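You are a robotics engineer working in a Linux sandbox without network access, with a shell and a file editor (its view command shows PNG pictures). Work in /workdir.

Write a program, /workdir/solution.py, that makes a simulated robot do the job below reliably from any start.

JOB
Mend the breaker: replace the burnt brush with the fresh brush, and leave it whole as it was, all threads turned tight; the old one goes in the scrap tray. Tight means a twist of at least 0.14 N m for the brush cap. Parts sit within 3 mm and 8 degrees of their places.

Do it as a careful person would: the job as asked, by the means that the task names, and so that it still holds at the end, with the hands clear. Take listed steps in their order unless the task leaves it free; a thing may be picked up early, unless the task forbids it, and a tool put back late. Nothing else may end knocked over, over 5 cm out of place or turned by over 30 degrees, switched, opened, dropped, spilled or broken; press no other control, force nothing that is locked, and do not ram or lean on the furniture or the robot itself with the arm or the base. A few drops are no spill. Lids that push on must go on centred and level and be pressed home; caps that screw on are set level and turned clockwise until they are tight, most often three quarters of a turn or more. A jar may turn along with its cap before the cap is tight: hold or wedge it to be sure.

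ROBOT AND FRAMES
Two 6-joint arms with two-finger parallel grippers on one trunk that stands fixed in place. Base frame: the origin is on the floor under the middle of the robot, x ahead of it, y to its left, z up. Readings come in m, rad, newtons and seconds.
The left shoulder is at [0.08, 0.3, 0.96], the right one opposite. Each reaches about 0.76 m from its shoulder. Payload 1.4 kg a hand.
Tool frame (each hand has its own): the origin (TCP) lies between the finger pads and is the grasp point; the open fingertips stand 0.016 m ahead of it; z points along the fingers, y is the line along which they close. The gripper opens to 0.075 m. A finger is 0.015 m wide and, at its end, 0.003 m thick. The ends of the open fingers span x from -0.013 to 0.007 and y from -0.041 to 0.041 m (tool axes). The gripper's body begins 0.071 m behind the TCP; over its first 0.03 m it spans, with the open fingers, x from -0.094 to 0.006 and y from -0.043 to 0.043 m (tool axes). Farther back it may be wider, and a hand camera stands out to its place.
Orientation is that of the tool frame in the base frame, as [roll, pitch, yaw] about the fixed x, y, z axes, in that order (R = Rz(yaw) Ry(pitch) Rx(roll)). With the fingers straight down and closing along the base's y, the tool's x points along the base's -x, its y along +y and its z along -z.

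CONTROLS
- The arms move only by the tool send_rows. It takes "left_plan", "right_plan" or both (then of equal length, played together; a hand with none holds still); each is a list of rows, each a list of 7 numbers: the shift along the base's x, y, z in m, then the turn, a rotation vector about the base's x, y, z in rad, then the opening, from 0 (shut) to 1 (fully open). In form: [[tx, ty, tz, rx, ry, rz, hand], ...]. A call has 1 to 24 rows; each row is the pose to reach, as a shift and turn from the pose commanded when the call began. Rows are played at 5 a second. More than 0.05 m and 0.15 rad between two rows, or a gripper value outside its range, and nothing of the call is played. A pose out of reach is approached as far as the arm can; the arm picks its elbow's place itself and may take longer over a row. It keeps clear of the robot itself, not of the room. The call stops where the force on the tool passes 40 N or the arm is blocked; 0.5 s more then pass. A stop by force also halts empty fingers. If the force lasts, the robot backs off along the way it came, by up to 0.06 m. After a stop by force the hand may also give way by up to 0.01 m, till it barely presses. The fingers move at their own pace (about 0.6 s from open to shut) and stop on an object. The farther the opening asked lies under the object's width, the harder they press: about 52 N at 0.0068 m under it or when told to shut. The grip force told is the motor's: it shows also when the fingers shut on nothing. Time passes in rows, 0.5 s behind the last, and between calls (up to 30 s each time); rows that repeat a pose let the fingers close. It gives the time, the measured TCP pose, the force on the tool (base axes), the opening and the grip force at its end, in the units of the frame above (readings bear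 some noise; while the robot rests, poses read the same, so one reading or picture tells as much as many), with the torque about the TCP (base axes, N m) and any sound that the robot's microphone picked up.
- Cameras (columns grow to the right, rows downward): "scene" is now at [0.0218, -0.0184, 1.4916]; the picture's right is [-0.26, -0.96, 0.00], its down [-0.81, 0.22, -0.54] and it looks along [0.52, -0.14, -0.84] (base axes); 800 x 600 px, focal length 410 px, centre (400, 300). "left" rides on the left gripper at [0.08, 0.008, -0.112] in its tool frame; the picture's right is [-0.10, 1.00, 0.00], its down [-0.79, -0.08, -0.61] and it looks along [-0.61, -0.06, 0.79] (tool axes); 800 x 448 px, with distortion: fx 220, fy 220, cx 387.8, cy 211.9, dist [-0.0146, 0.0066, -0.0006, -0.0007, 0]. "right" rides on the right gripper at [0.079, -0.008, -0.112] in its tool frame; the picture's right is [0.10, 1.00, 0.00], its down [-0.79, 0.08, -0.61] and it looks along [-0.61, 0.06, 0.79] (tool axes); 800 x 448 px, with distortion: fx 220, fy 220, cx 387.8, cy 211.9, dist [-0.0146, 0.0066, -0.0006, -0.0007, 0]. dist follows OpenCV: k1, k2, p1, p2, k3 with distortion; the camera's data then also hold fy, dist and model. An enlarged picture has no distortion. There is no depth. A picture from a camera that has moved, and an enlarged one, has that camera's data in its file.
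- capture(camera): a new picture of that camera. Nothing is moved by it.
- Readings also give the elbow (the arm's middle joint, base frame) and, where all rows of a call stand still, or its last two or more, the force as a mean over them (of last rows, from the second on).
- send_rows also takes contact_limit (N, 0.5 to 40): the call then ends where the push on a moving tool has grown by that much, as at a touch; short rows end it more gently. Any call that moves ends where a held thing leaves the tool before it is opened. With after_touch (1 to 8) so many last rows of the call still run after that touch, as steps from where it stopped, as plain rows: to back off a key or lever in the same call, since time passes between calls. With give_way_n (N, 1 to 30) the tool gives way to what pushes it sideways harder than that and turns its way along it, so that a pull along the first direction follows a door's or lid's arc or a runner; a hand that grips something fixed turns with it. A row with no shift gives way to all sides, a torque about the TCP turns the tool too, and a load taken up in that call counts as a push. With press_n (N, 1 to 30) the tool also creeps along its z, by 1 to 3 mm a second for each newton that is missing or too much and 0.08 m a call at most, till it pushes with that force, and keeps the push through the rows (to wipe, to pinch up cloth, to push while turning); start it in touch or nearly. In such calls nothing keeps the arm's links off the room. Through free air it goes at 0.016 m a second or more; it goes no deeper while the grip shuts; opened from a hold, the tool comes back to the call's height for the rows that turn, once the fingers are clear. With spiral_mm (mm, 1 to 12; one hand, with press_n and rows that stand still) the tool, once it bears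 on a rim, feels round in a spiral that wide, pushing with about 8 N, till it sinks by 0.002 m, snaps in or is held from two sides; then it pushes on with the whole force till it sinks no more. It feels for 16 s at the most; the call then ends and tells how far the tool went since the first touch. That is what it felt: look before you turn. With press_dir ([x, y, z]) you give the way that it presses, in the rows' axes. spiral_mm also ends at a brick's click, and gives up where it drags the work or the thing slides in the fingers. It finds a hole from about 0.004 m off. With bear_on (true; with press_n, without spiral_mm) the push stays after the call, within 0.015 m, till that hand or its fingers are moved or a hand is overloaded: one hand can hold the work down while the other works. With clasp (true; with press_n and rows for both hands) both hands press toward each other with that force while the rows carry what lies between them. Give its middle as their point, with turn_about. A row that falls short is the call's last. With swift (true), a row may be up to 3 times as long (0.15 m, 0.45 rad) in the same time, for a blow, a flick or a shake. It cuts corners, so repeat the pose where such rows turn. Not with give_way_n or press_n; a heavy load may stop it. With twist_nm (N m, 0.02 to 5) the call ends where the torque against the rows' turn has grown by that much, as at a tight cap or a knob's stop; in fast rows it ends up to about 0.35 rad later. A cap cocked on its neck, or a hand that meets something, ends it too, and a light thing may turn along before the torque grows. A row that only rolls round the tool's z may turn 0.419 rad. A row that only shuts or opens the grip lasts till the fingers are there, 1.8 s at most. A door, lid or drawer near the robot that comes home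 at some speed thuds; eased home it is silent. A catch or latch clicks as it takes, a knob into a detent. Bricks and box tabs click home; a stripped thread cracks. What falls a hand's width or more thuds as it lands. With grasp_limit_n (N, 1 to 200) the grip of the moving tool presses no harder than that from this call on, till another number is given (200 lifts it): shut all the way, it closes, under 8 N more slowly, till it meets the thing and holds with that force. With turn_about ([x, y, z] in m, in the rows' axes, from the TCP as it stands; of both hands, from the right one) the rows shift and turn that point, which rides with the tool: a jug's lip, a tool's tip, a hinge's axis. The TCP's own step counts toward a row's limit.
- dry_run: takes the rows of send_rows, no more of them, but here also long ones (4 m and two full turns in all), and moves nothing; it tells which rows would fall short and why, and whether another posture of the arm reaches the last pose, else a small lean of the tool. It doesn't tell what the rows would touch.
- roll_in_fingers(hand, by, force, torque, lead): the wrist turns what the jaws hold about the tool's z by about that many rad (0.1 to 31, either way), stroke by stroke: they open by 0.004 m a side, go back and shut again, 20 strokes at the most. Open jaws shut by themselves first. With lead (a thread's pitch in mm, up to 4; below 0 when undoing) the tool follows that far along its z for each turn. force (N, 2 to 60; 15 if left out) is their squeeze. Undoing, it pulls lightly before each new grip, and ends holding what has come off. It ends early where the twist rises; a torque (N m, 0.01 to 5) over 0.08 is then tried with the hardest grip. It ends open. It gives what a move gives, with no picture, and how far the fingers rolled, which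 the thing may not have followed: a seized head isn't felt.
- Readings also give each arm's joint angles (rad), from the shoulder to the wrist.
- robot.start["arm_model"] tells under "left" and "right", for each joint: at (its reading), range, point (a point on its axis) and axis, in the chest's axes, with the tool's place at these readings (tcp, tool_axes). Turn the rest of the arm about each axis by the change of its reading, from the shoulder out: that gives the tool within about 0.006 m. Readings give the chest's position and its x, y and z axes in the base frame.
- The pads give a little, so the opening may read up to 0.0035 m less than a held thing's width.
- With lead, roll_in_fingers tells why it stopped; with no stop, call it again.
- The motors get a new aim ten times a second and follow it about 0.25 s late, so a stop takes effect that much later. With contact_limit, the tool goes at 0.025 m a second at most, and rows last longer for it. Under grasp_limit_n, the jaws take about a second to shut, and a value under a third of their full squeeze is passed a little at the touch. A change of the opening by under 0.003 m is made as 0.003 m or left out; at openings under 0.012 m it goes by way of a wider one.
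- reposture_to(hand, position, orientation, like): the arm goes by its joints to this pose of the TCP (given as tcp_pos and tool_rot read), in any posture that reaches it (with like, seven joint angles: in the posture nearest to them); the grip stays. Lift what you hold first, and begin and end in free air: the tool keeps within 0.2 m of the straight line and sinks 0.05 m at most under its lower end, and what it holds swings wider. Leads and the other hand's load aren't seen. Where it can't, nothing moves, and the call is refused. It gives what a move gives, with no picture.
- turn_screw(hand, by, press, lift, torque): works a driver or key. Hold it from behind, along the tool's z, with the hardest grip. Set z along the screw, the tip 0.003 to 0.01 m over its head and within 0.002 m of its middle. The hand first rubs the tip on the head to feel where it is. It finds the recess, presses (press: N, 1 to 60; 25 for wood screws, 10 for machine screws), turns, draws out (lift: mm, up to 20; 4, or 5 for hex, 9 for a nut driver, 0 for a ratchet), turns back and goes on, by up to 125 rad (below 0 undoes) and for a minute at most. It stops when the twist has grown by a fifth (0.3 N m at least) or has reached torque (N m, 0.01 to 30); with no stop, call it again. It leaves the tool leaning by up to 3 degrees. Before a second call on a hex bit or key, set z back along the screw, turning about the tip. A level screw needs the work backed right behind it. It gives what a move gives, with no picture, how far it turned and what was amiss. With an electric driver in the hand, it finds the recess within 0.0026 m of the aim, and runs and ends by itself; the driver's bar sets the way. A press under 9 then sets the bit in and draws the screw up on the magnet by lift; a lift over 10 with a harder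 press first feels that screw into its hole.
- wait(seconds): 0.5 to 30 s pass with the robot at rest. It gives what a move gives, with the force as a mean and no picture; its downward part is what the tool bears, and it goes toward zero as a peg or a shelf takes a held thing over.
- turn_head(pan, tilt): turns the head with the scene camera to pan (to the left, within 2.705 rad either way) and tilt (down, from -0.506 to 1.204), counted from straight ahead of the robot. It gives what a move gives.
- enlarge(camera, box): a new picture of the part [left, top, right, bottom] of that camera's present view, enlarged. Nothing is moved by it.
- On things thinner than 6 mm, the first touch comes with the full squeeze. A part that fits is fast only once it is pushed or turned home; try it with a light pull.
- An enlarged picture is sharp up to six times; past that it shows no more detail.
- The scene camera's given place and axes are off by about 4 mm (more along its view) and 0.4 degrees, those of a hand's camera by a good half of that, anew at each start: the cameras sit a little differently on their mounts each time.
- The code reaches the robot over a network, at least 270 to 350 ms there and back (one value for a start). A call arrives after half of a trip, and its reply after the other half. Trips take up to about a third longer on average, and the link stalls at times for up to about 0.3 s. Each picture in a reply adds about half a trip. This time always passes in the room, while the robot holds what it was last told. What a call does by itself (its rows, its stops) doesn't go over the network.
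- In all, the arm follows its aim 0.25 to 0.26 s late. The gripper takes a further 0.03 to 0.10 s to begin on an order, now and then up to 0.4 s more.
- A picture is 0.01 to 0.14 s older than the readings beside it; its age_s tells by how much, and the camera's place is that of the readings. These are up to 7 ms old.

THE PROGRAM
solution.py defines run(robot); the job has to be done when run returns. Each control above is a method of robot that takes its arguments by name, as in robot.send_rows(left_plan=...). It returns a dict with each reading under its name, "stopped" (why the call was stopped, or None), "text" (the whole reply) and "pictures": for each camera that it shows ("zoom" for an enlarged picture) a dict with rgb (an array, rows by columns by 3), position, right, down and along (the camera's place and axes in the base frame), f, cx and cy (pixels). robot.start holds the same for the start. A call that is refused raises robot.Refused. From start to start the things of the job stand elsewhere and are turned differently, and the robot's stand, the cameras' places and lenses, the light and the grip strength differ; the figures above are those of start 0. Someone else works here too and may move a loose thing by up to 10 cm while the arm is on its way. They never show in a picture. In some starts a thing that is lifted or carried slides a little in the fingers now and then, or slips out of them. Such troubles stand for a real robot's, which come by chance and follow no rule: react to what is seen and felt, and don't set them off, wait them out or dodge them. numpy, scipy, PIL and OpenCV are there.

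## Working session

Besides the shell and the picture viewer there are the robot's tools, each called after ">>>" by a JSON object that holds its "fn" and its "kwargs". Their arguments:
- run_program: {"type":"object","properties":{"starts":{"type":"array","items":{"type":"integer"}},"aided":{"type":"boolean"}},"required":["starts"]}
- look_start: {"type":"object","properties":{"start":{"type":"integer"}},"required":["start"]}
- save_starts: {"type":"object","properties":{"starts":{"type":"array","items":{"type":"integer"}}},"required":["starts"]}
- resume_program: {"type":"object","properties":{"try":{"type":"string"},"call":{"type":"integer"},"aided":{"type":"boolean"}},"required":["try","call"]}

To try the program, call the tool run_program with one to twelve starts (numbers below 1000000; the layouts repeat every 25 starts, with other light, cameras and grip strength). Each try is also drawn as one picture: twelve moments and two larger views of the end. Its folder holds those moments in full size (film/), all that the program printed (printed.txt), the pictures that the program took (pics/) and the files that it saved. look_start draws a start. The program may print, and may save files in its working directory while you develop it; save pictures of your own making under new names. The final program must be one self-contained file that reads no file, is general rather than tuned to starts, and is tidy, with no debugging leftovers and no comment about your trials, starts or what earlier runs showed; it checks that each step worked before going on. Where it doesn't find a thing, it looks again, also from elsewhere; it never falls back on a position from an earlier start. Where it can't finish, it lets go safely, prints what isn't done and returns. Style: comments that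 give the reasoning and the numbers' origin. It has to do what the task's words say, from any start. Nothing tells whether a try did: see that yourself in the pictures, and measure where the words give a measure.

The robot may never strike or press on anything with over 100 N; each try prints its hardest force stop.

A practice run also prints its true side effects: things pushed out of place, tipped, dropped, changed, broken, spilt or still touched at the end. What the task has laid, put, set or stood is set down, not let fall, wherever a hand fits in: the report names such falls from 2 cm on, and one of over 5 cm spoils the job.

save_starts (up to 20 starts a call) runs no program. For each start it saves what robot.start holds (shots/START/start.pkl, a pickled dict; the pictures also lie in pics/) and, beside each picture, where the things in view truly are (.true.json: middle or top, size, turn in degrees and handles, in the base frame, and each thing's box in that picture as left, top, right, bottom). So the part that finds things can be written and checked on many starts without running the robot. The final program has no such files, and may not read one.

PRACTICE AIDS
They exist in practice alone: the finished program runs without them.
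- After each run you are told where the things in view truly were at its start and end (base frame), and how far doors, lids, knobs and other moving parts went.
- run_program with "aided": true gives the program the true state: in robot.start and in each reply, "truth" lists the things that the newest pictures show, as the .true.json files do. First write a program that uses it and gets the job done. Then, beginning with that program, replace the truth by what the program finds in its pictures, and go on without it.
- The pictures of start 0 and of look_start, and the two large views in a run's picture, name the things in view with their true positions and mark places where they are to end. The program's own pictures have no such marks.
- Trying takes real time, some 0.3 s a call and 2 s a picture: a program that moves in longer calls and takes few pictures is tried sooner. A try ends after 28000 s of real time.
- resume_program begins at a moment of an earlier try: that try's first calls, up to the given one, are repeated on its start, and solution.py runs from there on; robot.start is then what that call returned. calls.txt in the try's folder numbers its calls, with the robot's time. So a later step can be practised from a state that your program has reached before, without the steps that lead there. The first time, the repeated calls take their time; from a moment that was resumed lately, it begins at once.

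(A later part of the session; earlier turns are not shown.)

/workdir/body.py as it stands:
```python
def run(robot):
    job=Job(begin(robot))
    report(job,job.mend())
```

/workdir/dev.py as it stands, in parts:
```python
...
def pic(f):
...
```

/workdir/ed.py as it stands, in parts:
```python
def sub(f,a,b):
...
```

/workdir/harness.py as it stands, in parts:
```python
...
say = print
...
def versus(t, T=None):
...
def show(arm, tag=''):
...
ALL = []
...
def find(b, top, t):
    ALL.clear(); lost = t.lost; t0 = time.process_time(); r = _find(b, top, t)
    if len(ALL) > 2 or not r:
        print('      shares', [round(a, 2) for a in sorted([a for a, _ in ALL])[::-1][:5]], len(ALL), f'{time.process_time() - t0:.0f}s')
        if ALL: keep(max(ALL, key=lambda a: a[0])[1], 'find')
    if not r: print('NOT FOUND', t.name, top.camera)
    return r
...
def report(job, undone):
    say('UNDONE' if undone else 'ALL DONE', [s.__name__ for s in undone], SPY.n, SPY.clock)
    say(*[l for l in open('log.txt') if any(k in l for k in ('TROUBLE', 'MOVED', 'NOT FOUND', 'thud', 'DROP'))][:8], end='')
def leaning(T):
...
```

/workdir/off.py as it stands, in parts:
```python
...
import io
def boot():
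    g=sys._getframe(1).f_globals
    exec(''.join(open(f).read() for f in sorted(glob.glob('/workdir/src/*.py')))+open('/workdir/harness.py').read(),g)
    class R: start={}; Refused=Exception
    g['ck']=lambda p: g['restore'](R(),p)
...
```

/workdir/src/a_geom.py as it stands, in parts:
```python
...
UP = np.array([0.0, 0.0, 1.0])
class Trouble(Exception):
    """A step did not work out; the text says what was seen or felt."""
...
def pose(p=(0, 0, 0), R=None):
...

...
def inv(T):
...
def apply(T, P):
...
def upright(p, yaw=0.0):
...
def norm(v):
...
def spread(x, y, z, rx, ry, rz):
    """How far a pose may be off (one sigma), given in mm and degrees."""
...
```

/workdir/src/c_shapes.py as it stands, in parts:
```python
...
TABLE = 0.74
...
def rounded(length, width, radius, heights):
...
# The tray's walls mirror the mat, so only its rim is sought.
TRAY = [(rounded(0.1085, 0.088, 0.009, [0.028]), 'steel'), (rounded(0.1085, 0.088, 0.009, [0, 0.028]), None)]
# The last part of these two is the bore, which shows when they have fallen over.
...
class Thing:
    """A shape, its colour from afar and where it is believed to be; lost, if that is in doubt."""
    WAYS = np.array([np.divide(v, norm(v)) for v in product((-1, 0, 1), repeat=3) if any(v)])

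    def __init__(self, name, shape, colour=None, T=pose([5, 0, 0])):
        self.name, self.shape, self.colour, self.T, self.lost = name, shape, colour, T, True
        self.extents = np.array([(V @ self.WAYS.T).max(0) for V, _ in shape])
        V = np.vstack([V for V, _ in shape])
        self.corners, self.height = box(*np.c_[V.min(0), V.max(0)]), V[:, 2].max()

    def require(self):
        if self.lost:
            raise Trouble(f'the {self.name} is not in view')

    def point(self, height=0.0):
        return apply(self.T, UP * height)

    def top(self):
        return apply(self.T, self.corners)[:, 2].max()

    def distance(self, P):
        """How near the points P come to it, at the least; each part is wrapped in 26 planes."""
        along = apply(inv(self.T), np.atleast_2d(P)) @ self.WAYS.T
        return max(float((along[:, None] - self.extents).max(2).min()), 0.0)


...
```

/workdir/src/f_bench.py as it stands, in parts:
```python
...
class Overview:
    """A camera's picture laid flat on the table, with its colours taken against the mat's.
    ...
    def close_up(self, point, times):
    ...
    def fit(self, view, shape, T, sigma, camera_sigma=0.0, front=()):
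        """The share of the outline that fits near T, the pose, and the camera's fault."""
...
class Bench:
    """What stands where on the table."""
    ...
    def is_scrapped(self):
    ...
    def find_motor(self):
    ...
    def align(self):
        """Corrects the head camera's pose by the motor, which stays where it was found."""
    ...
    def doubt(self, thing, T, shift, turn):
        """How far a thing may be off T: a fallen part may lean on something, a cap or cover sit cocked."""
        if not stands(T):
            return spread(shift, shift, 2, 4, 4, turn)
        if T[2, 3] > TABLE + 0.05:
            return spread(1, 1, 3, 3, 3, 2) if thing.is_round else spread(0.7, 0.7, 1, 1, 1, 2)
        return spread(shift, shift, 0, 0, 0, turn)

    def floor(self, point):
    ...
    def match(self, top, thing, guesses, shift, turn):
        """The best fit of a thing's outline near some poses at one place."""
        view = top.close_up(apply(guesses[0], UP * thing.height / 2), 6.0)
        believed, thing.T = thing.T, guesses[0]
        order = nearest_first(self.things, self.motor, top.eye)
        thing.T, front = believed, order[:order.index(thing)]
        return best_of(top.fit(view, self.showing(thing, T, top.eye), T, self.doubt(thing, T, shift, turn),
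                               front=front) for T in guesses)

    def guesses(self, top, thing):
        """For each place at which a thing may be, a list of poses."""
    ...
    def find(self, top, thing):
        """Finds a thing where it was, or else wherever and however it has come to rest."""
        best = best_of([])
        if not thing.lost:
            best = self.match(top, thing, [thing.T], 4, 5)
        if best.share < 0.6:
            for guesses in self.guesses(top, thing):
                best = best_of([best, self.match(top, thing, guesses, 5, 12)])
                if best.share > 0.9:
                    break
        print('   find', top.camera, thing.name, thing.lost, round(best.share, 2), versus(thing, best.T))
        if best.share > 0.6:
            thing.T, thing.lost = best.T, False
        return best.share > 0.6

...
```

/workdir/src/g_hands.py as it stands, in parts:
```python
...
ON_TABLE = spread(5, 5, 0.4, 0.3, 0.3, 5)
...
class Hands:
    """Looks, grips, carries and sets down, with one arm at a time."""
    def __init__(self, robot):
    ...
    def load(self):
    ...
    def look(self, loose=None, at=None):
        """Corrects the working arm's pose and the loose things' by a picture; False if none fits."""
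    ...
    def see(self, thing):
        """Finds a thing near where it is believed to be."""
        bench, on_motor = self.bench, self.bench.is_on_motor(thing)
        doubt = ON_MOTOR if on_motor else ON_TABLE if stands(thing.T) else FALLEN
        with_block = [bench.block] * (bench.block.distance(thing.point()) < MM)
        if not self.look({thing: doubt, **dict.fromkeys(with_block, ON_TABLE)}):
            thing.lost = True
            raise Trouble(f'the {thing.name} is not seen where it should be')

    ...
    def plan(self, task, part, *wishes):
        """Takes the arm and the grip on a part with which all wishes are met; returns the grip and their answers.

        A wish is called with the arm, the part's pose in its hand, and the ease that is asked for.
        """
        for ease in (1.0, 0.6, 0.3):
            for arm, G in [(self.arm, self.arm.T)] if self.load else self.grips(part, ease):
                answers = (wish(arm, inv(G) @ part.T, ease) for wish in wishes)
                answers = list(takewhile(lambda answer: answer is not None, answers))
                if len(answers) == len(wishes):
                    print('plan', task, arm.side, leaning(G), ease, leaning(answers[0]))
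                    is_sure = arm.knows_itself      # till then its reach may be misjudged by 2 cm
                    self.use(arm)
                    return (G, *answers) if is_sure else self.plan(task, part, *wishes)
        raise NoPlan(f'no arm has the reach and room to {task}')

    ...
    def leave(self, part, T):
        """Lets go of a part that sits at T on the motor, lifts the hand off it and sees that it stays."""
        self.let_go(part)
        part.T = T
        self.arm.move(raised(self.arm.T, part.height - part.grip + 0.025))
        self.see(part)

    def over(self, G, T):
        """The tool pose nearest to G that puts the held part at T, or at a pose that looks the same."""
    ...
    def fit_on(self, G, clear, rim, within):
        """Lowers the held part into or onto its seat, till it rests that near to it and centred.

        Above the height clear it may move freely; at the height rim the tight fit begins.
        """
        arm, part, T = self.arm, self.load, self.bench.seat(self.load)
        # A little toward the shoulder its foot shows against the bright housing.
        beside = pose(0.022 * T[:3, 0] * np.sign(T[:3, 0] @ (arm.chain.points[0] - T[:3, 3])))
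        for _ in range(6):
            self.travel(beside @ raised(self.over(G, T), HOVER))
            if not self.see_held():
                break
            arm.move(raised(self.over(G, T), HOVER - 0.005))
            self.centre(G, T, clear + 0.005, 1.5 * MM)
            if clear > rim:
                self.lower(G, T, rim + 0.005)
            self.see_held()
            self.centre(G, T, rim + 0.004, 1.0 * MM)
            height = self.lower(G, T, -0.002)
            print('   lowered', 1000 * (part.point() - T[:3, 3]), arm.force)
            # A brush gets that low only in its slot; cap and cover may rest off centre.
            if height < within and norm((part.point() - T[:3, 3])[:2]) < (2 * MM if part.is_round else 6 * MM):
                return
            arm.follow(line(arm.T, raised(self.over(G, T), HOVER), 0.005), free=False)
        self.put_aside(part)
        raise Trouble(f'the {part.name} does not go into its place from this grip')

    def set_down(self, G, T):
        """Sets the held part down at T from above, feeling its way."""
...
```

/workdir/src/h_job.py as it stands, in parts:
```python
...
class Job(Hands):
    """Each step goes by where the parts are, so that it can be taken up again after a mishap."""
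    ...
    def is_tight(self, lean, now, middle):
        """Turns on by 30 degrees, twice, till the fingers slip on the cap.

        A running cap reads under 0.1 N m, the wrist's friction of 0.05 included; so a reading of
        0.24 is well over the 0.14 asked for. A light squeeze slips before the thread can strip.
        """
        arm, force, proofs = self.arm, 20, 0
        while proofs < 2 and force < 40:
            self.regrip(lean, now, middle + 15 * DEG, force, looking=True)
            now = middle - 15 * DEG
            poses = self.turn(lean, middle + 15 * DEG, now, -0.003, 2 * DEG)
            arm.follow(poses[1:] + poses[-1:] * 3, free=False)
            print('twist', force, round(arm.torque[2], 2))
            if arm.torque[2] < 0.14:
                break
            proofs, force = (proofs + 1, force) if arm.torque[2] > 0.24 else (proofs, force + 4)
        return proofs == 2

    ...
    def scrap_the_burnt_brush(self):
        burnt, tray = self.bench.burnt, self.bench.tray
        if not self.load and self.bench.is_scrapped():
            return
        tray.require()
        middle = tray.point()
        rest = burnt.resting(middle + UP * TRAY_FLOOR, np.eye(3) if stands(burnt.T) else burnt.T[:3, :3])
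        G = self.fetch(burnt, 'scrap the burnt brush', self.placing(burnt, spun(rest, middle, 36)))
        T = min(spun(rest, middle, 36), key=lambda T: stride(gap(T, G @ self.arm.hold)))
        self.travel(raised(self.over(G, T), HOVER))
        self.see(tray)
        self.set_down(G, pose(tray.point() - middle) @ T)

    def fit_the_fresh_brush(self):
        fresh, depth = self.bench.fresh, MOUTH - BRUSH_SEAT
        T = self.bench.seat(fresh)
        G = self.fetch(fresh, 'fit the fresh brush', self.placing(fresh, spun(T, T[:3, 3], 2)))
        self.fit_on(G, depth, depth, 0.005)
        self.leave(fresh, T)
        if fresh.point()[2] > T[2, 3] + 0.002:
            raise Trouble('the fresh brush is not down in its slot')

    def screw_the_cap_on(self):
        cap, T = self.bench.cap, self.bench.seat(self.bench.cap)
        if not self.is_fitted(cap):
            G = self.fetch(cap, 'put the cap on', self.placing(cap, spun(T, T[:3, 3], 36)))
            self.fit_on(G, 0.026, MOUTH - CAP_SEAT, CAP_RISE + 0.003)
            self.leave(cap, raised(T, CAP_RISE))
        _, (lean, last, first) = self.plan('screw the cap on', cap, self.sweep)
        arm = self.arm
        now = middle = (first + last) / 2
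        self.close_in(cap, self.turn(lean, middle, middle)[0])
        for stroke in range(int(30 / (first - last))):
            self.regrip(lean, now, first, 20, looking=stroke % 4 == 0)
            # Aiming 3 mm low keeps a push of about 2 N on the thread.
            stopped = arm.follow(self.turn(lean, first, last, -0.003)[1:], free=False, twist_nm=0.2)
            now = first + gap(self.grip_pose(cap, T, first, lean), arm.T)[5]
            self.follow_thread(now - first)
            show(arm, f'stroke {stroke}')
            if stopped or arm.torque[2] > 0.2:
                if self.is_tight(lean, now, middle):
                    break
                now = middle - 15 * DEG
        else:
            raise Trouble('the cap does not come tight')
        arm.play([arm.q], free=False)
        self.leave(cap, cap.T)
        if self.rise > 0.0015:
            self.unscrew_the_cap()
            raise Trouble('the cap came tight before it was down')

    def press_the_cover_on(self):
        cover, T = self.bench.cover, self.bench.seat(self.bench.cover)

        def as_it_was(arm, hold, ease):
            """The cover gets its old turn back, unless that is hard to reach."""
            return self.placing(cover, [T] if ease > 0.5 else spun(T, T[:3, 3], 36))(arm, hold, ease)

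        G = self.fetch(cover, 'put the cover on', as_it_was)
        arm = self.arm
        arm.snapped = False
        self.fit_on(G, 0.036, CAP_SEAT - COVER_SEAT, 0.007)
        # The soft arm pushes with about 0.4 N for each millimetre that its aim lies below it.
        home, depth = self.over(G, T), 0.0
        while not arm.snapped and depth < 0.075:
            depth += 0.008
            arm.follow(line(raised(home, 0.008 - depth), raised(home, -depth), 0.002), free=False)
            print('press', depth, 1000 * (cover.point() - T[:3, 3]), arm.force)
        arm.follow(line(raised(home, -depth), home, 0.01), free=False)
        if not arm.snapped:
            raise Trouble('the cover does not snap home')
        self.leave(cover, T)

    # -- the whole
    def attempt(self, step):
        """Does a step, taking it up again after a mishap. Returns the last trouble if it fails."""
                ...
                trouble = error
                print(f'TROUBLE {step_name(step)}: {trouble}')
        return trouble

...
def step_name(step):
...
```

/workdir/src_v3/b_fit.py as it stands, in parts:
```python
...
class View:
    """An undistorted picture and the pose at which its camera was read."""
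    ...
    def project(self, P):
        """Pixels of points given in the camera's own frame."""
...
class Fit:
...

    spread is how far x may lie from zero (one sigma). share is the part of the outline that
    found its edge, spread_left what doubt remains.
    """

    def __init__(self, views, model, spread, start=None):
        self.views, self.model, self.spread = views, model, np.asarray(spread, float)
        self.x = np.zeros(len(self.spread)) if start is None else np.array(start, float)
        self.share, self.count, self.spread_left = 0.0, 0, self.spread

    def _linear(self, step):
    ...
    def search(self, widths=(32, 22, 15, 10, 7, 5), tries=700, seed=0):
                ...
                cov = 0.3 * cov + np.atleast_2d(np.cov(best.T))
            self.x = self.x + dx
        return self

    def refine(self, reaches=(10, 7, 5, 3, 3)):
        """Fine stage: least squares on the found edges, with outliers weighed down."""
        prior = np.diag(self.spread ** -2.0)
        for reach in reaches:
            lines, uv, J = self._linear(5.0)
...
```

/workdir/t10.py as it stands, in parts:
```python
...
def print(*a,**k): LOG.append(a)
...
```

View /workdir/tmp.png

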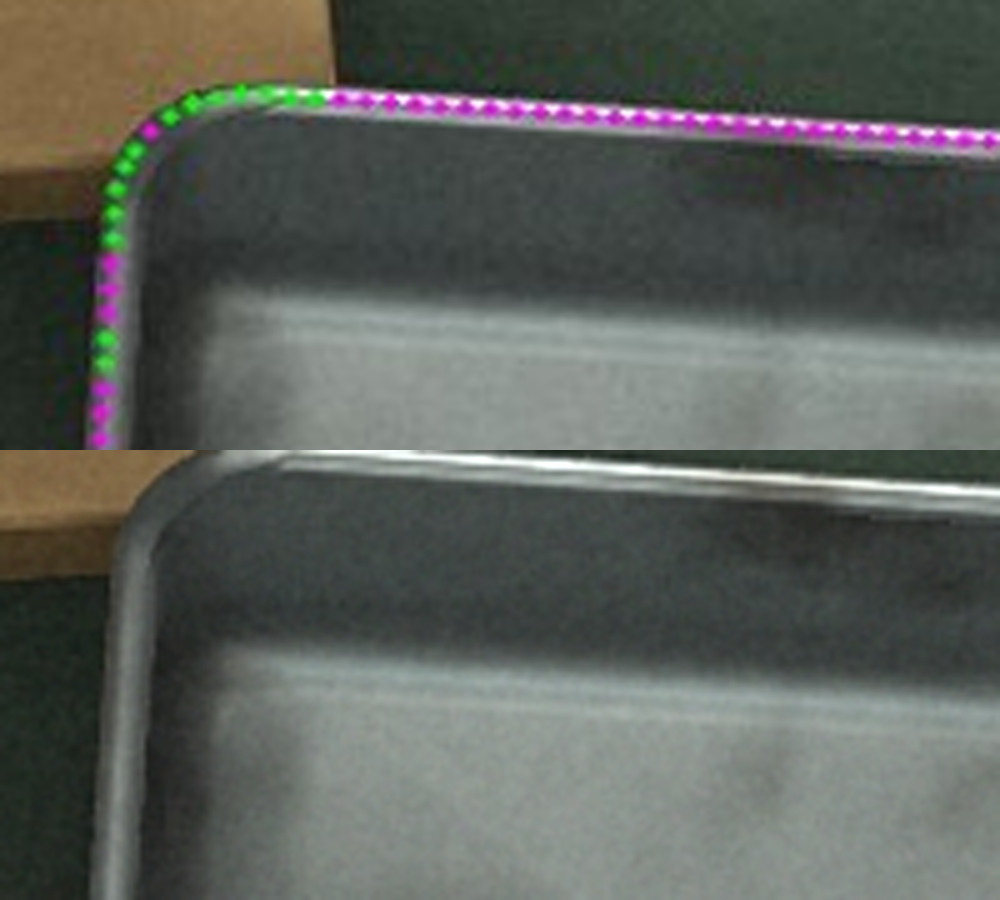

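```bash
cd /workdir && cat > t11.py <<'E'
from off import *
boot()
data=[]
for d in sorted(glob.glob('runs/042_start*')):
    d=d[5:]
    job=ck(f'{d}/ck_take_the_cover_off.pkl'); b=job.bench; top=b.top; t=b.tray
    fs=sorted(glob.glob(f'runs/{d}/pics/*_zoom.png'),key=lambda f:int(os.path.basename(f)[:-9]))
    got=[]
    for f in fs:
        j=json.load(open(f[:-4]+'.json'))
        if j['position'][2]>1.3 and j['f']>1500:
            v=View(pic(f)); uv=v.project(apply(inv(v.read),t.point(0.014)))
            if (abs(uv-v.size/2)<[60,60]).all(): got.append(v)
        if len(got)>=2: break
    for v in got[:2]: data.append((d,top,t.T,v))
say(len(data))
def shape(l,w,r,zs): return [(rounded(l,w,r,zs),'steel'),(rounded(l,w,r,[0,0.028]),None)]
for name,s in dict(old=shape(.1085,.088,.009,[.028]),a=shape(.109,.0888,.009,[.028]),b=shape(.1095,.0892,.009,[.028]),c=shape(.11,.09,.009,[.028]),d=shape(.1095,.0892,.009,[.027]),e=shape(.11,.09,.009,[.0265]),f=shape(.1095,.0885,.009,[.028]),g=shape(.109,.0895,.009,[.028])).items():
    sh=[top.fit(v,s,T,spread(4,4,0,0,0,5)).share for d,top,T,v in data]
    say(name,round(np.mean(sh),2),round(min(sh),2),np.round(np.array(sh)*100).astype(int))
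E
python3 t11.py
```

```text
24
old 0.86 0.63 [95 94 96 95 68 63 96 97 69 68 80 78 98 97 95 95 71 72 86 82 87 88 96 96]
a 0.89 0.62 [100 100  73  72  94  94 100 100  96  97  86  84  97  97  76  76 100 100  86  87  71  62  93  95]
b 0.77 0.55 [87 88 55 55 95 96 99 99 97 95 91 94 75 76 55 55 82 82 64 71 58 60 59 59]
c 0.54 0.46 [51 51 49 49 57 56 60 59 69 71 61 63 49 49 46 47 51 51 49 48 50 52 47 48]
d 0.82 0.57 [99 99 57 57 96 95 99 99 97 96 96 96 90 87 68 68 82 82 75 91 59 61 63 63]
e 0.59 0.45 [51 53 45 49 89 89 72 72 72 72 61 63 56 49 47 49 61 63 50 50 51 49 48 48]
f 0.86 0.68 [83 81 75 76 96 96 99 99 96 97 94 97 97 94 80 79 82 82 77 68 80 82 79 78]
g 0.81 0.56 [ 99  99  69  70  92  95  91  91  94  93  56  86  74  74  73  72 100 100  83  84  56  61  68  69]
```

```bash
cd /workdir && cat >> t11.py <<'E'
def small(v,k):
    import copy
    w=copy.copy(v); w.rgb=cv2.resize(v.rgb,None,fx=k,fy=k,interpolation=cv2.INTER_AREA); w.rgb=w.rgb+np.random.default_rng(0).normal(0,3,w.rgb.shape).astype(np.float32); w.rgb=np.clip(w.rgb,0,255); w.f=v.f*k; w.c=v.c*k; w.size=np.array(w.rgb.shape[1::-1]); w.log=np.log(cv2.GaussianBlur(w.rgb,(0,0),.8)+12); return w
for k in (0.5,):
  for name,s in dict(old=shape(.1085,.088,.009,[.028]),a=shape(.109,.0888,.009,[.028]),f=shape(.1095,.0885,.009,[.028]),h=shape(.109,.0885,.009,[.028]),i=shape(.109,.0885,.009,[.0275])).items():
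    sh=[top.fit(small(v,k),s,T,spread(4,4,0,0,0,5)).share for d,top,T,v in data]
    wrong=[top.fit(small(v,k),s,T@upright([0,0,0],np.pi/2),spread(5,5,0,0,0,12)).share for d,top,T,v in data]
    say(k,name,round(np.mean(sh),2),round(min(sh),2),np.round(np.array(sh)*100).astype(int),round(max(wrong),2))
E
sed -i 's/^for name,s in dict(old=shape(.1085,.088,.009,\[.028\]),a=shape(.109,.0888,.009,\[.028\]),b=.*$/for name,s in dict(h=shape(.109,.0885,.009,[.028])).items():/' t11.py; python3 t11.py; grep -h "scrap tray:" runs/042_start*/log.txt | grep -o "q=[0-9.]* \|scrap tray:[0-9/.]*" | paste - - | tr '\n' ';'
```

```text
24
h 0.94 0.78 [100 100  93  97  85  86 100 100  96  96  84  83  97  97  98  97 100 100  93  88  78  82  99  97]
0.5 old 0.98 0.92 [ 97  97  98  99  93  92 100 100  97  97  98  98  98  99  99  99 100 100 100 100  97  99 100 100] 0.49
0.5 a 0.99 0.95 [100 100  99  98  95  95 100 100  98  98  98  97 100 100  99  99 100 100 100 100 100  99 100 100] 0.5
0.5 f 0.99 0.95 [100 100  98  98  95  96 100 100  98  98  97  98 100 100  99  98 100 100 100 100  99  99 100 100] 0.47
0.5 h 0.99 0.96 [100 100  99  98  96  96 100 100  98  98  97  97 100 100  99  99 100 100 100 100  99  99 100 100] 0.48
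0.5 i 0.99 0.96 [100 100  99  99  96  96 100 100  98  98  97  97 100 100  99  99 100 100 100 100  98  99 100 100] 0.48
q=0.90 	scrap tray:99/0.90;q=0.98 	scrap tray:99/0.98;q=1.00 	scrap tray:87/1.00;q=1.00 	scrap tray:92/1.00;q=0.89 	scrap tray:88/0.89;q=0.95 	scrap tray:93/0.95;q=0.97 	scrap tray:97/0.97;q=0.97 	scrap tray:86/0.97;q=1.00 	scrap tray:96/1.00;q=0.99 	scrap tray:94/0.99;q=0.89 	scrap tray:90/0.89;q=0.99 	scrap tray:107/0.99;
```

```bash
cd /workdir && cat ed.py && python3 - <<'E'
from ed import *
sub('src/c_shapes.py',"TRAY = [(rounded(0.1085, 0.088, 0.009, [0.028]), 'steel'), (rounded(0.1085, 0.088, 0.009, [0, 0.028]), None)]",
"TRAY = [(rounded(0.109, 0.0885, 0.009, [0.028]), 'steel'), (rounded(0.109, 0.0885, 0.009, [0, 0.028]), None)]")
sub('src/c_shapes.py',"""    WAYS = np.array([np.divide(v, norm(v)) for v in product((-1, 0, 1), repeat=3) if any(v)])
""","""    WAYS = np.array([np.divide(v, norm(v)) for v in product((-1, 0, 1), repeat=3) if any(v)])
    is_round = False
""")
sub('src/f_bench.py',"""        if T[2, 3] > TABLE + 0.05:
            return spread(1, 1, 3, 3, 3, 2) if thing.is_round else spread(0.7, 0.7, 1, 1, 1, 2)
        return spread(shift, shift, 0, 0, 0, turn)
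""","""        if T[2, 3] > TABLE + 0.05:
            return spread(1, 1, 3, 3, 3, 0) if thing.is_round else spread(0.7, 0.7, 1, 1, 1, 2)
        return spread(shift, shift, 0, 0, 0, 0 if thing.is_round else turn)
""")
sub('src/f_bench.py',"""        view = top.close_up(apply(guesses[0], UP * thing.height / 2), 6.0)
""","""        times = min(6.0, 0.35 / np.ptp(thing.corners))      # larger things are less true to their shape
        view = top.close_up(apply(guesses[0], UP * thing.height / 2), times)
""")
E
python3 - <<'E'
import sys; sys.path.insert(0,'/workdir')
from dev import *
load()
for t in Bench(None).things: print(t.name, np.ptp(t.corners), np.ptp(t.corners,axis=0))
E
```

```text
def sub(f,a,b):
    s=open(f).read(); assert s.count(a)==1,(f,s.count(a),a); open(f,'w').write(s.replace(a,b))
def cut(f,a,b,new):
    s=open(f).read(); i=s.index(a); j=s.index(b,i) if b else len(s); open(f,'w').write(s[:i]+new+s[j:])
motor 0.2666 [0.1886 0.124  0.122 ]
block 0.052 [0.052  0.0442 0.0134]
scrap tray 0.10884600750472859 [0.10884601 0.08834601 0.028     ]
cover 0.0658 [0.0516 0.0516 0.0401]
cap 0.047 [0.034  0.034  0.0301]
burnt brush 0.0522 [0.017  0.01   0.0437]
fresh brush 0.0522 [0.017  0.01   0.0437]
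```

```bash
cd /workdir && python3 - <<'E'
from ed import *
sub('src/f_bench.py',"times = min(6.0, 0.35 / np.ptp(thing.corners))      #","times = min(6.0, 0.35 / np.ptp(thing.corners[:, 0]))        #")
E
grep -n -B6 -A14 "NOT FOUND" runs/042_start428/log.txt | cut -c1-220; ls runs/042_start428/*find.jpg
```

```text
62-   [206] LOOK FAILED ['motor:42/1.00 cap:82/0.00', 'motor:42/1.00 cap:82/0.00', 'motor:43/0.98 cap:77/0.00', 'motor:42/1.00 cap:61/0.25', 'motor:42/1.00 cap:80/0.00', 'motor:42/1.00 cap:81/0.00', 'motor:43/0.95 cap:78
63-TROUBLE screw the cap on: the cap is not seen where it should be
64-   find scene scrap tray False 0.88  vs truth [ 0.7 -0.6  0. ] tilt 0.0/0 yaw 134/-46.0
65-   find scene cover False 1.0  vs truth [-0.  -0.4  0.1] tilt 0.0/0 yaw -143/-141.0
66-   find scene cap True 0.51  vs truth [547.8 253.6   3.3] tilt 88.6/0 yaw -80/-28.0
67-      shares [0.51, 0.51, 0.48, 0.47, 0.46] 60 5s
68:NOT FOUND cap scene
69-   find scene cap True 0.92  vs truth [-0.1 -0.7  0.1] tilt 0.0/0 yaw 28/-28.0
70-      shares [0.92, 0.49, 0.45, 0.43, 0.38] 20 2s
71-plan put the cap on left h-21/l-25 1.0 h70/l-25
72-   [229] look left q=0.75 try 2/4 d=[ 1.4 -0.1 -1.7][ 0.3 -0.6  0. ] motor:34/0.94 cap:61/0.75 | cap moved [-2.1  0.5  0.1][-0. -0.  1.] vs truth [-2.2 -0.2  0.2] tilt 0.0/0 yaw 29/-28.0
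73-   [231] look left q=0.76 try 0/3 d=[ 0.4  0.1 -0.9][ 0.1 -0.2  0. ] motor:13/1.00 cap:68/0.76 | cap moved [ 0.1 -0.   0.1][ 0.   0.  -0.2] vs truth [-2.1 -0.2  0.2] tilt 0.0/0 yaw 29/-28.0
74-   [240] look left q=0.84 try 0/1 d=[ 0.9  1.6 -0.5][ 0.3 -0.2 -0.2] motor:187/0.91 cap:81/0.84 | cap moved [ 1.   1.7 -0. ][ 0.5 -0.3 -0.2] vs truth [0.3 0.3 0.1] tilt 0.9/1 yaw 120/64.0
75-   [244] look left q=0.89 try 0/1 d=[ 0.5  1.  -0.4][ 0.1 -0.  -0. ] motor:139/0.92 cap:90/0.89 | cap moved [ 0.5  1.1 -0.2][ 0.1 -0.1 -0.1] vs truth [-0.1 -0.4  0.9] tilt 0.3/0 yaw 120/63.0
76-   lowered [-0.1 -0.   4.9] [0.2 0.6 3.6]
77-   [251] look left q=0.85 try 0/1 d=[ 0.7  0.2 -0.7][ 0.1 -0.1 -0.1] motor:141/0.92 cap:68/0.85 | cap moved [0.1 0.1 0.2][-0.  -0.   0.1] vs truth [0.1 0.1 0.2] tilt 0.0/0 yaw -81/65.0
78-plan screw the cap on left h9/l10 1.0 10
79-   [254] look left q=0.96 try 0/1 d=[-0.1 -0.2  0.1][-0.1  0.1  0. ] motor:266/0.96 cap:80/0.99 | cap moved [-0.  -0.  -0.4][-0.  -0.1 -0.1] vs truth [ 0.   0.2 -0.1] tilt 0.1/0 yaw -81/65.0
80-   [256] look left q=0.96 try 0/1 d=[-0.1 -0.2  0.4][0. 0. 0.] motor:259/0.96 cap:89/1.00 | cap moved [0.1 0.  0. ][-0.  -0.1 -0.2] vs truth [ 0.1  0.2 -0.1] tilt 0.2/0 yaw -81/65.0
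81-   [260] look left q=0.95 try 0/1 d=[ 0.2 -0.3  0.3][-0.  0. -0.] motor:263/0.95 cap:100/1.00 | cap moved [0.1 0.  0. ][-0.  -0.1  0. ] vs truth [ 0.2  0.2 -0.1] tilt 0.3/0 yaw -81/65.0
82-   [262] look left q=0.96 try 0/1 d=[-0.3 -0.2  0. ][ 0.  0. -0.] motor:218/0.99 cap:100/0.96 | cap moved [ 0.   0.1 -0.7][ 0.1 -0.   0.2] vs truth [ 0.2  0.3 -0.8] tilt 0.3/0 yaw -81/65.0
runs/042_start428/fit_0010_find.jpg
runs/042_start428/fit_0221_find.jpg
runs/042_start428/fit_0226_find.jpg
```

```bash
cd /workdir && rm -rf src_v4 && cp -r src src_v4 && cp harness.py harness_v4.py && python3 - <<'E'
from ed import *
sub('src/f_bench.py',"""        print('   find', top.camera, thing.name, thing.lost, round(best.share, 2), versus(thing, best.T))
""","")
sub('src/g_hands.py',"""                    print('plan', task, arm.side, leaning(G), ease, leaning(answers[0]))
""","")
sub('src/g_hands.py',"""            print('   lowered', 1000 * (part.point() - T[:3, 3]), arm.force)
""","")
sub('src/h_job.py',"""            print('twist', force, round(arm.torque[2], 2))
""","")
sub('src/h_job.py',"""            show(arm, f'stroke {stroke}')
""","")
sub('src/h_job.py',"""            print('press', depth, 1000 * (cover.point() - T[:3, 3]), arm.force)
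""","")
sub('src/h_job.py',"""print(f'TROUBLE {step_name(step)}: {trouble}')""","""print(f'While trying to {step_name(step)}: {trouble}')""")
sub('src/g_hands.py','''        """Lets go of a part that sits at T on the motor, lifts the hand off it and sees that it stays."""
''','''        """Lets go of a part that sits at T on the motor; returns how high over T it is then seen."""
''')
sub('src/g_hands.py',"""part.height - part.grip + 0.025))
        self.see(part)
""","""part.height - part.grip + 0.025))
        self.see(part)
        return part.point()[2] - T[2, 3]
""")
sub('src/h_job.py',"""        self.leave(fresh, T)
        if fresh.point()[2] > T[2, 3] + 0.002:
""","""        if self.leave(fresh, T) > 0.002:
""")
sub('src/h_job.py',"""        self.leave(cover, T)
""","""        if self.leave(cover, T) > 0.002:
            raise Trouble('the cover is not down on its seat')
""")
sub('src/h_job.py',"""        self.set_down(G, pose(tray.point() - middle) @ T)
""","""        self.set_down(G, pose(tray.point() - middle) @ T)
        self.see(burnt)
        if not self.bench.is_scrapped():
            raise Trouble('the burnt brush is not in the tray')
""")
# harness
sub('harness.py',"""    if len(ALL) > 2 or not r:
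""","""    print('   find', top.camera, t.name, lost, round(max([a for a, _ in ALL], default=0), 2), versus(t))
    if len(ALL) > 2 or not r:
""")
sub('harness.py',"('TROUBLE', ","('While trying', ")
open('harness.py','a').write('''
_plan = Hands.plan
def plan(job, task, *a):
    r = _plan(job, task, *a); print('plan', task, job.arm.side, leaning(r[0]), leaning(r[1])); return r
Hands.plan = plan
_lower = Hands.lower
def lower(job, G, T, h):
    r = _lower(job, G, T, h); print('   lowered', job.load.name, 1000 * (job.load.point() - T[:3, 3]), job.arm.force); return r
Hands.lower = lower
_regrip = Job.regrip
def regrip(job, *a, **k):
    show(job.arm, f'regrip {a[3]}'); return _regrip(job, *a, **k)
Job.regrip = regrip
_leave = Hands.leave
def leave(job, part, T):
    r = _leave(job, part, T); print('   left', part.name, round(r * 1000, 1)); return r
Hands.leave = leave
''')
E
sed -n '/def survey/,/return wanted/p' src/f_bench.py; grep -n "spread_left\|self.left\|\.lines\|\.cov\b" src/*.py
```

```text
    def survey(self, wanted):
        """Looks the table over, from further head poses if need be. Returns what it did not find."""
        for k, (pan, tilt) in enumerate(((0.1, 1.1), (0.45, 1.0), (-0.3, 1.0))):
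            self.robot.turn_head(pan=pan, tilt=tilt)
            self.top = Overview(self.robot, 'scene', self.top.fault if self.top else np.zeros(6))
            if self.find_motor() if self.motor.lost else self.align():
                wanted = [t for t in wanted if not (self.is_on_motor(t) or self.find(self.top, t))]
                if not wanted:
                    self.known = self.known if k else self.top
                    break
        if self.motor.lost:
            raise Trouble('the motor is not in view')
        return wanted
src/b_fit.py:143:    found its edge, spread_left what doubt remains.
src/b_fit.py:149:        self.share, self.count, self.spread_left = 0.0, 0, self.spread
src/b_fit.py:182:                cov = 0.3 * cov + np.atleast_2d(np.cov(best.T))
src/b_fit.py:206:            self.lines, self.left = lines, way - A @ dx
src/b_fit.py:207:            self.good = (abs(self.left) < 2.4 * blur) & (trust > 0.3)
src/b_fit.py:209:            self.cov = np.linalg.inv(H)
src/b_fit.py:210:            self.spread_left = np.sqrt(np.diag(self.cov))
src/e_look.py:55:        good = self.fit.good[self.owner[self.fit.lines[0].part] == self.order.index(thing)]
src/e_look.py:72:                         self.root @ self.fit.cov[:6, :6] @ self.root.T)
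```

```bash
cd /workdir && python3 - <<'E'
from ed import *
sub('src/b_fit.py',"""    spread is how far x may lie from zero (one sigma). share is the part of the outline that
    found its edge, spread_left what doubt remains.
""","""    spread is how far x may lie from zero (one sigma). Of the outlines' points, good tells which
    found their edge, count how many and share what part of all; cov is the doubt left on x.
""")
sub('src/b_fit.py',"""    def __init__(self, views, model, spread, start=None):
        self.views, self.model, self.spread = views, model, np.asarray(spread, float)
        self.x = np.zeros(len(self.spread)) if start is None else np.array(start, float)
        self.share, self.count, self.spread_left = 0.0, 0, self.spread
""","""    def __init__(self, views, model, spread):
        self.views, self.model, self.spread = views, model, np.asarray(spread, float)
        self.x, self.cov = np.zeros(len(self.spread)), np.diag(self.spread ** 2)
        self.lines, self.good, self.count, self.share = [], None, 0, 0.0
""")
sub('src/b_fit.py',"""            self.x = self.x + dx
            self.lines, self.left = lines, way - A @ dx
            self.good = (abs(self.left) < 2.4 * blur) & (trust > 0.3)
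            self.share, self.count = float(self.good.mean()), int(self.good.sum())
            self.cov = np.linalg.inv(H)
            self.spread_left = np.sqrt(np.diag(self.cov))
""","""            self.x, self.cov, self.lines = self.x + dx, np.linalg.inv(H), lines
            self.good = (abs(way - A @ dx) < 2.4 * blur) & (trust > 0.3)
            self.share, self.count = float(self.good.mean()), int(self.good.sum())
""")
sub('src/g_hands.py',"""        if not self.look({thing: doubt, **dict.fromkeys(with_block, ON_TABLE)}):
            thing.lost = True
""","""        thing.lost = not self.look({thing: doubt, **dict.fromkeys(with_block, ON_TABLE)})
        if thing.lost:
""")
sub('src/f_bench.py',"""            self.top = Overview(self.robot, 'scene', self.top.fault if self.top else np.zeros(6))
            if self.find_motor() if self.motor.lost else self.align():
""","""            try:
                self.top = Overview(self.robot, 'scene', self.top.fault if self.top else np.zeros(6))
            except Trouble:
                continue
            if self.find_motor() if self.motor.lost else self.align():
""")
E
cp body_full.py body.py; sh mk.sh; python3 -m pyflakes solution.py 2>&1 | head; cat src/*.py | awk 'length>120' ; cat src/*.py | wc -l
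```

```text
python3.13: No module named pyflakes
1734
```

>>> {"fn": "run_program", "kwargs": {"starts": [430,431,432,433,434,435,436,437,438,439,440,443], "aided": true}}

```text
start 430: the program ran to its end; ended at 721 s after 411 calls; force stops 0; side effects: none; picture: runs/043_start430/film.png
truly, at the start (base frame, m): fresh brush middle [0.485, -0.08, 0.765], turned -81.0 degrees; brush cover middle [0.443, 0.055, 0.866], turned -81.0 degrees; scrap top [0.32, -0.104, 0.744], turned -76.0 degrees; red tray middle [0.326, 0.376, 0.758], turned -81.0 degrees; scrap tray middle [0.32, -0.104, 0.754], turned -76.0 degrees; brush leaflet middle [0.644, 0.163, 0.873], turned -79.0 degrees
truly, at the end (base frame, m): fresh brush middle [0.443, 0.055, 0.854], turned -81.0 degrees; brush cover middle [0.443, 0.055, 0.866], turned -81.0 degrees; burnt brush middle [0.321, -0.105, 0.766], turned -81.0 degrees; scrap top [0.32, -0.104, 0.744], turned -76.0 degrees; red tray middle [0.326, 0.376, 0.758], turned -81.0 degrees; scrap tray middle [0.32, -0.104, 0.754], turned -76.0 degrees; brush leaflet middle [0.644, 0.163, 0.873], turned -79.0 degrees
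ALL DONE [] 411 719.4

start 431: the program ran to its end; ended at 723 s after 399 calls; force stops 0; side effects: none; picture: runs/043_start431/film.png
truly, at the start (base frame, m): fresh brush middle [0.485, -0.13, 0.765], turned -81.0 degrees; brush cover middle [0.443, 0.005, 0.866], turned -81.0 degrees; scrap top [0.324, -0.061, 0.744], turned 76.0 degrees; red tray middle [0.326, 0.326, 0.758], turned -81.0 degrees; scrap tray middle [0.324, -0.061, 0.754], turned 76.0 degrees; brush leaflet middle [0.684, 0.065, 0.873], turned -77.0 degrees
truly, at the end (base frame, m): fresh brush middle [0.443, 0.006, 0.854], turned -80.0 degrees; brush cover middle [0.443, 0.005, 0.866], turned -81.0 degrees; burnt brush middle [0.324, -0.061, 0.766], turned -50.0 degrees; scrap top [0.324, -0.061, 0.744], turned 76.0 degrees; red tray middle [0.326, 0.326, 0.758], turned -81.0 degrees; scrap tray middle [0.324, -0.061, 0.754], turned 76.0 degrees
ALL DONE [] 399 721.5

start 432: the program ran to its end; ended at 764 s after 413 calls; force stops 0; side effects: none; picture: runs/043_start432/film.png
truly, at the start (base frame, m): fresh brush middle [0.485, -0.13, 0.765], turned -81.0 degrees; brush cover middle [0.443, 0.005, 0.866], turned -81.0 degrees; scrap top [0.33, -0.149, 0.744], turned -73.0 degrees; red tray middle [0.326, 0.326, 0.758], turned -81.0 degrees; scrap tray middle [0.33, -0.149, 0.754], turned -73.0 degrees; brush leaflet middle [0.627, 0.129, 0.873], turned -94.0 degrees
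truly, at the end (base frame, m): fresh brush middle [0.443, 0.006, 0.854], turned -81.0 degrees; brush cover middle [0.443, 0.005, 0.866], turned -81.0 degrees; burnt brush middle [0.331, -0.148, 0.766], turned -111.0 degrees; scrap top [0.33, -0.149, 0.744], turned -73.0 degrees; red tray middle [0.326, 0.326, 0.758], turned -81.0 degrees; scrap tray middle [0.33, -0.149, 0.754], turned -73.0 degrees; brush leaflet middle [0.627, 0.129, 0.873], turned -94.0 degrees
ALL DONE [] 413 762.2

start 433: the program ran to its end; ended at 668 s after 382 calls; force stops 0; side effects: none; picture: runs/043_start433/film.png
truly, at the start (base frame, m): fresh brush middle [0.535, -0.03, 0.765], turned -81.0 degrees; brush cover middle [0.493, 0.105, 0.866], turned -81.0 degrees; scrap top [0.427, -0.035, 0.744], turned -26.0 degrees; red tray middle [0.376, 0.426, 0.758], turned -81.0 degrees; scrap tray middle [0.427, -0.035, 0.754], turned -26.0 degrees; brush leaflet middle [0.725, 0.201, 0.873], turned -78.0 degrees
truly, at the end (base frame, m): fresh brush middle [0.493, 0.105, 0.854], turned -81.0 degrees; brush cover middle [0.493, 0.105, 0.866], turned -82.0 degrees; burnt brush middle [0.43, -0.038, 0.766], turned -80.0 degrees; scrap top [0.427, -0.035, 0.744], turned -26.0 degrees; red tray middle [0.376, 0.426, 0.758], turned -81.0 degrees
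ALL DONE [] 382 666.5

start 434: the program ran to its end; ended at 675 s after 352 calls; force stops 0; side effects: none; picture: runs/043_start434/film.png
truly, at the start (base frame, m): fresh brush middle [0.485, -0.18, 0.765], turned -81.0 degrees; brush cover middle [0.443, -0.045, 0.866], turned -81.0 degrees; scrap top [0.321, -0.138, 0.744], turned -161.0 degrees; red tray middle [0.326, 0.276, 0.758], turned -81.0 degrees; scrap tray middle [0.321, -0.138, 0.754], turned -161.0 degrees; brush leaflet middle [0.661, 0.087, 0.873], turned -81.0 degrees
truly, at the end (base frame, m): brush cover middle [0.443, -0.045, 0.866], turned -81.0 degrees; burnt brush middle [0.32, -0.138, 0.766], turned -81.0 degrees; scrap top [0.321, -0.138, 0.744], turned -161.0 degrees; red tray middle [0.326, 0.276, 0.758], turned -81.0 degrees; scrap tray middle [0.321, -0.138, 0.754], turned -161.0 degrees
ALL DONE [] 352 672.7

start 435: the program ran to its end; ended at 706 s after 400 calls; force stops 0; side effects: none; picture: runs/043_start435/film.png
truly, at the start (base frame, m): fresh brush middle [0.485, -0.08, 0.765], turned -81.0 degrees; brush cover middle [0.443, 0.055, 0.866], turned -81.0 degrees; scrap top [0.291, 0.047, 0.744], turned 129.0 degrees; red tray middle [0.326, 0.376, 0.758], turned -81.0 degrees; scrap tray middle [0.291, 0.047, 0.754], turned 129.0 degrees; brush leaflet middle [0.696, 0.122, 0.873], turned -75.0 degrees
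truly, at the end (base frame, m): fresh brush middle [0.443, 0.055, 0.854], turned -80.0 degrees; brush cover middle [0.443, 0.055, 0.866], turned -81.0 degrees; burnt brush middle [0.291, 0.047, 0.766], turned -40.0 degrees; scrap top [0.291, 0.047, 0.744], turned 129.0 degrees; red tray middle [0.326, 0.376, 0.758], turned -81.0 degrees
ALL DONE [] 400 704.1

start 436: the program ran to its end; ended at 744 s after 406 calls; force stops 0; side effects: none; picture: runs/043_start436/film.png
truly, at the start (base frame, m): fresh brush middle [0.485, -0.13, 0.765], turned -81.0 degrees; brush cover middle [0.443, 0.005, 0.866], turned -81.0 degrees; scrap top [0.314, -0.073, 0.744], turned 156.0 degrees; red tray middle [0.326, 0.326, 0.758], turned -81.0 degrees; scrap tray middle [0.314, -0.073, 0.754], turned 156.0 degrees; brush leaflet middle [0.682, 0.089, 0.873], turned -67.0 degrees
truly, at the end (base frame, m): fresh brush middle [0.443, 0.005, 0.854], turned -81.0 degrees; brush cover middle [0.443, 0.005, 0.866], turned -81.0 degrees; burnt brush middle [0.313, -0.075, 0.766], turned -50.0 degrees; scrap top [0.314, -0.073, 0.744], turned 156.0 degrees; red tray middle [0.326, 0.326, 0.758], turned -81.0 degrees; scrap tray middle [0.314, -0.073, 0.754], turned 156.0 degrees
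ALL DONE [] 406 741.7

start 437: the program ran to its end; ended at 683 s after 376 calls; force stops 0; side effects: none; picture: runs/043_start437/film.png
truly, at the start (base frame, m): fresh brush middle [0.485, -0.18, 0.765], turned -81.0 degrees; brush cover middle [0.443, -0.045, 0.866], turned -81.0 degrees; scrap top [0.335, -0.226, 0.744], turned 153.0 degrees; red tray middle [0.326, 0.276, 0.758], turned -81.0 degrees; scrap tray middle [0.335, -0.226, 0.754], turned 153.0 degrees; brush leaflet middle [0.678, 0.014, 0.873], turned -69.0 degrees
truly, at the end (base frame, m): brush cover middle [0.443, -0.045, 0.866], turned -81.0 degrees; burnt brush middle [0.334, -0.226, 0.766], turned -80.0 degrees; scrap top [0.335, -0.226, 0.744], turned 153.0 degrees; red tray middle [0.326, 0.276, 0.758], turned -81.0 degrees; scrap tray middle [0.335, -0.226, 0.754], turned 153.0 degrees
ALL DONE [] 376 681.1

start 438: the program ran to its end; ended at 737 s after 402 calls; force stops 0; side effects: none; picture: runs/043_start438/film.png
truly, at the start (base frame, m): fresh brush middle [0.485, -0.08, 0.765], turned -81.0 degrees; brush cover middle [0.443, 0.055, 0.866], turned -81.0 degrees; scrap top [0.344, -0.073, 0.744], turned 111.0 degrees; red tray middle [0.326, 0.376, 0.758], turned -81.0 degrees; scrap tray middle [0.344, -0.073, 0.754], turned 111.0 degrees; brush leaflet middle [0.678, 0.173, 0.873], turned -77.0 degrees
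truly, at the end (base frame, m): fresh brush middle [0.444, 0.055, 0.854], turned -81.0 degrees; brush cover middle [0.443, 0.055, 0.866], turned -81.0 degrees; burnt brush middle [0.344, -0.074, 0.766], turned -82.0 degrees; scrap top [0.344, -0.073, 0.744], turned 111.0 degrees; red tray middle [0.326, 0.376, 0.758], turned -81.0 degrees; scrap tray middle [0.344, -0.073, 0.754], turned 111.0 degrees
ALL DONE [] 402 735.0

start 439: the program ran to its end; ended at 702 s after 377 calls; force stops 0; side effects: none; picture: runs/043_start439/film.png
truly, at the start (base frame, m): fresh brush middle [0.485, -0.03, 0.765], turned -81.0 degrees; brush cover middle [0.443, 0.105, 0.866], turned -81.0 degrees; scrap top [0.323, -0.037, 0.744], turned -58.0 degrees; red tray middle [0.326, 0.426, 0.758], turned -81.0 degrees; brush leaflet middle [0.654, 0.149, 0.873], turned -80.0 degrees; scrap tray middle [0.323, -0.037, 0.754], turned -58.0 degrees
truly, at the end (base frame, m): fresh brush middle [0.444, 0.105, 0.854], turned -81.0 degrees; brush cover middle [0.443, 0.105, 0.866], turned -81.0 degrees; burnt brush middle [0.323, -0.038, 0.766], turned -81.0 degrees; scrap top [0.323, -0.037, 0.744], turned -58.0 degrees; red tray middle [0.326, 0.426, 0.758], turned -81.0 degrees
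ALL DONE [] 377 699.6

start 440: the program ran to its end; ended at 693 s after 379 calls; force stops 0; side effects: none; picture: runs/043_start440/film.png
truly, at the start (base frame, m): fresh brush middle [0.485, -0.08, 0.765], turned -81.0 degrees; brush cover middle [0.443, 0.055, 0.866], turned -81.0 degrees; scrap top [0.333, -0.008, 0.744], turned -92.0 degrees; red tray middle [0.326, 0.376, 0.758], turned -81.0 degrees; scrap tray middle [0.333, -0.008, 0.754], turned -92.0 degrees; brush leaflet middle [0.701, 0.125, 0.873], turned -77.0 degrees
truly, at the end (base frame, m): fresh brush middle [0.442, 0.056, 0.854], turned -80.0 degrees; brush cover middle [0.443, 0.055, 0.866], turned -82.0 degrees; burnt brush middle [0.333, -0.009, 0.766], turned -81.0 degrees; scrap top [0.333, -0.008, 0.744], turned -92.0 degrees; red tray middle [0.326, 0.376, 0.758], turned -81.0 degrees
ALL DONE [] 379 691.2

start 443: the program ran to its end; ended at 696 s after 381 calls; force stops 0; side effects: none; picture: runs/043_start443/film.png
truly, at the start (base frame, m): fresh brush middle [0.485, -0.08, 0.765], turned -81.0 degrees; brush cover middle [0.443, 0.055, 0.866], turned -81.0 degrees; scrap top [0.34, -0.038, 0.744], turned -89.0 degrees; red tray middle [0.326, 0.376, 0.758], turned -81.0 degrees; scrap tray middle [0.34, -0.038, 0.754], turned -89.0 degrees; brush leaflet middle [0.671, 0.091, 0.873], turned -81.0 degrees
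truly, at the end (base frame, m): fresh brush middle [0.443, 0.055, 0.854], turned -81.0 degrees; brush cover middle [0.443, 0.055, 0.866], turned -82.0 degrees; burnt brush middle [0.342, -0.039, 0.766], turned -80.0 degrees; scrap top [0.34, -0.038, 0.744], turned -89.0 degrees; red tray middle [0.326, 0.376, 0.758], turned -81.0 degrees
ALL DONE [] 381 694.6
```

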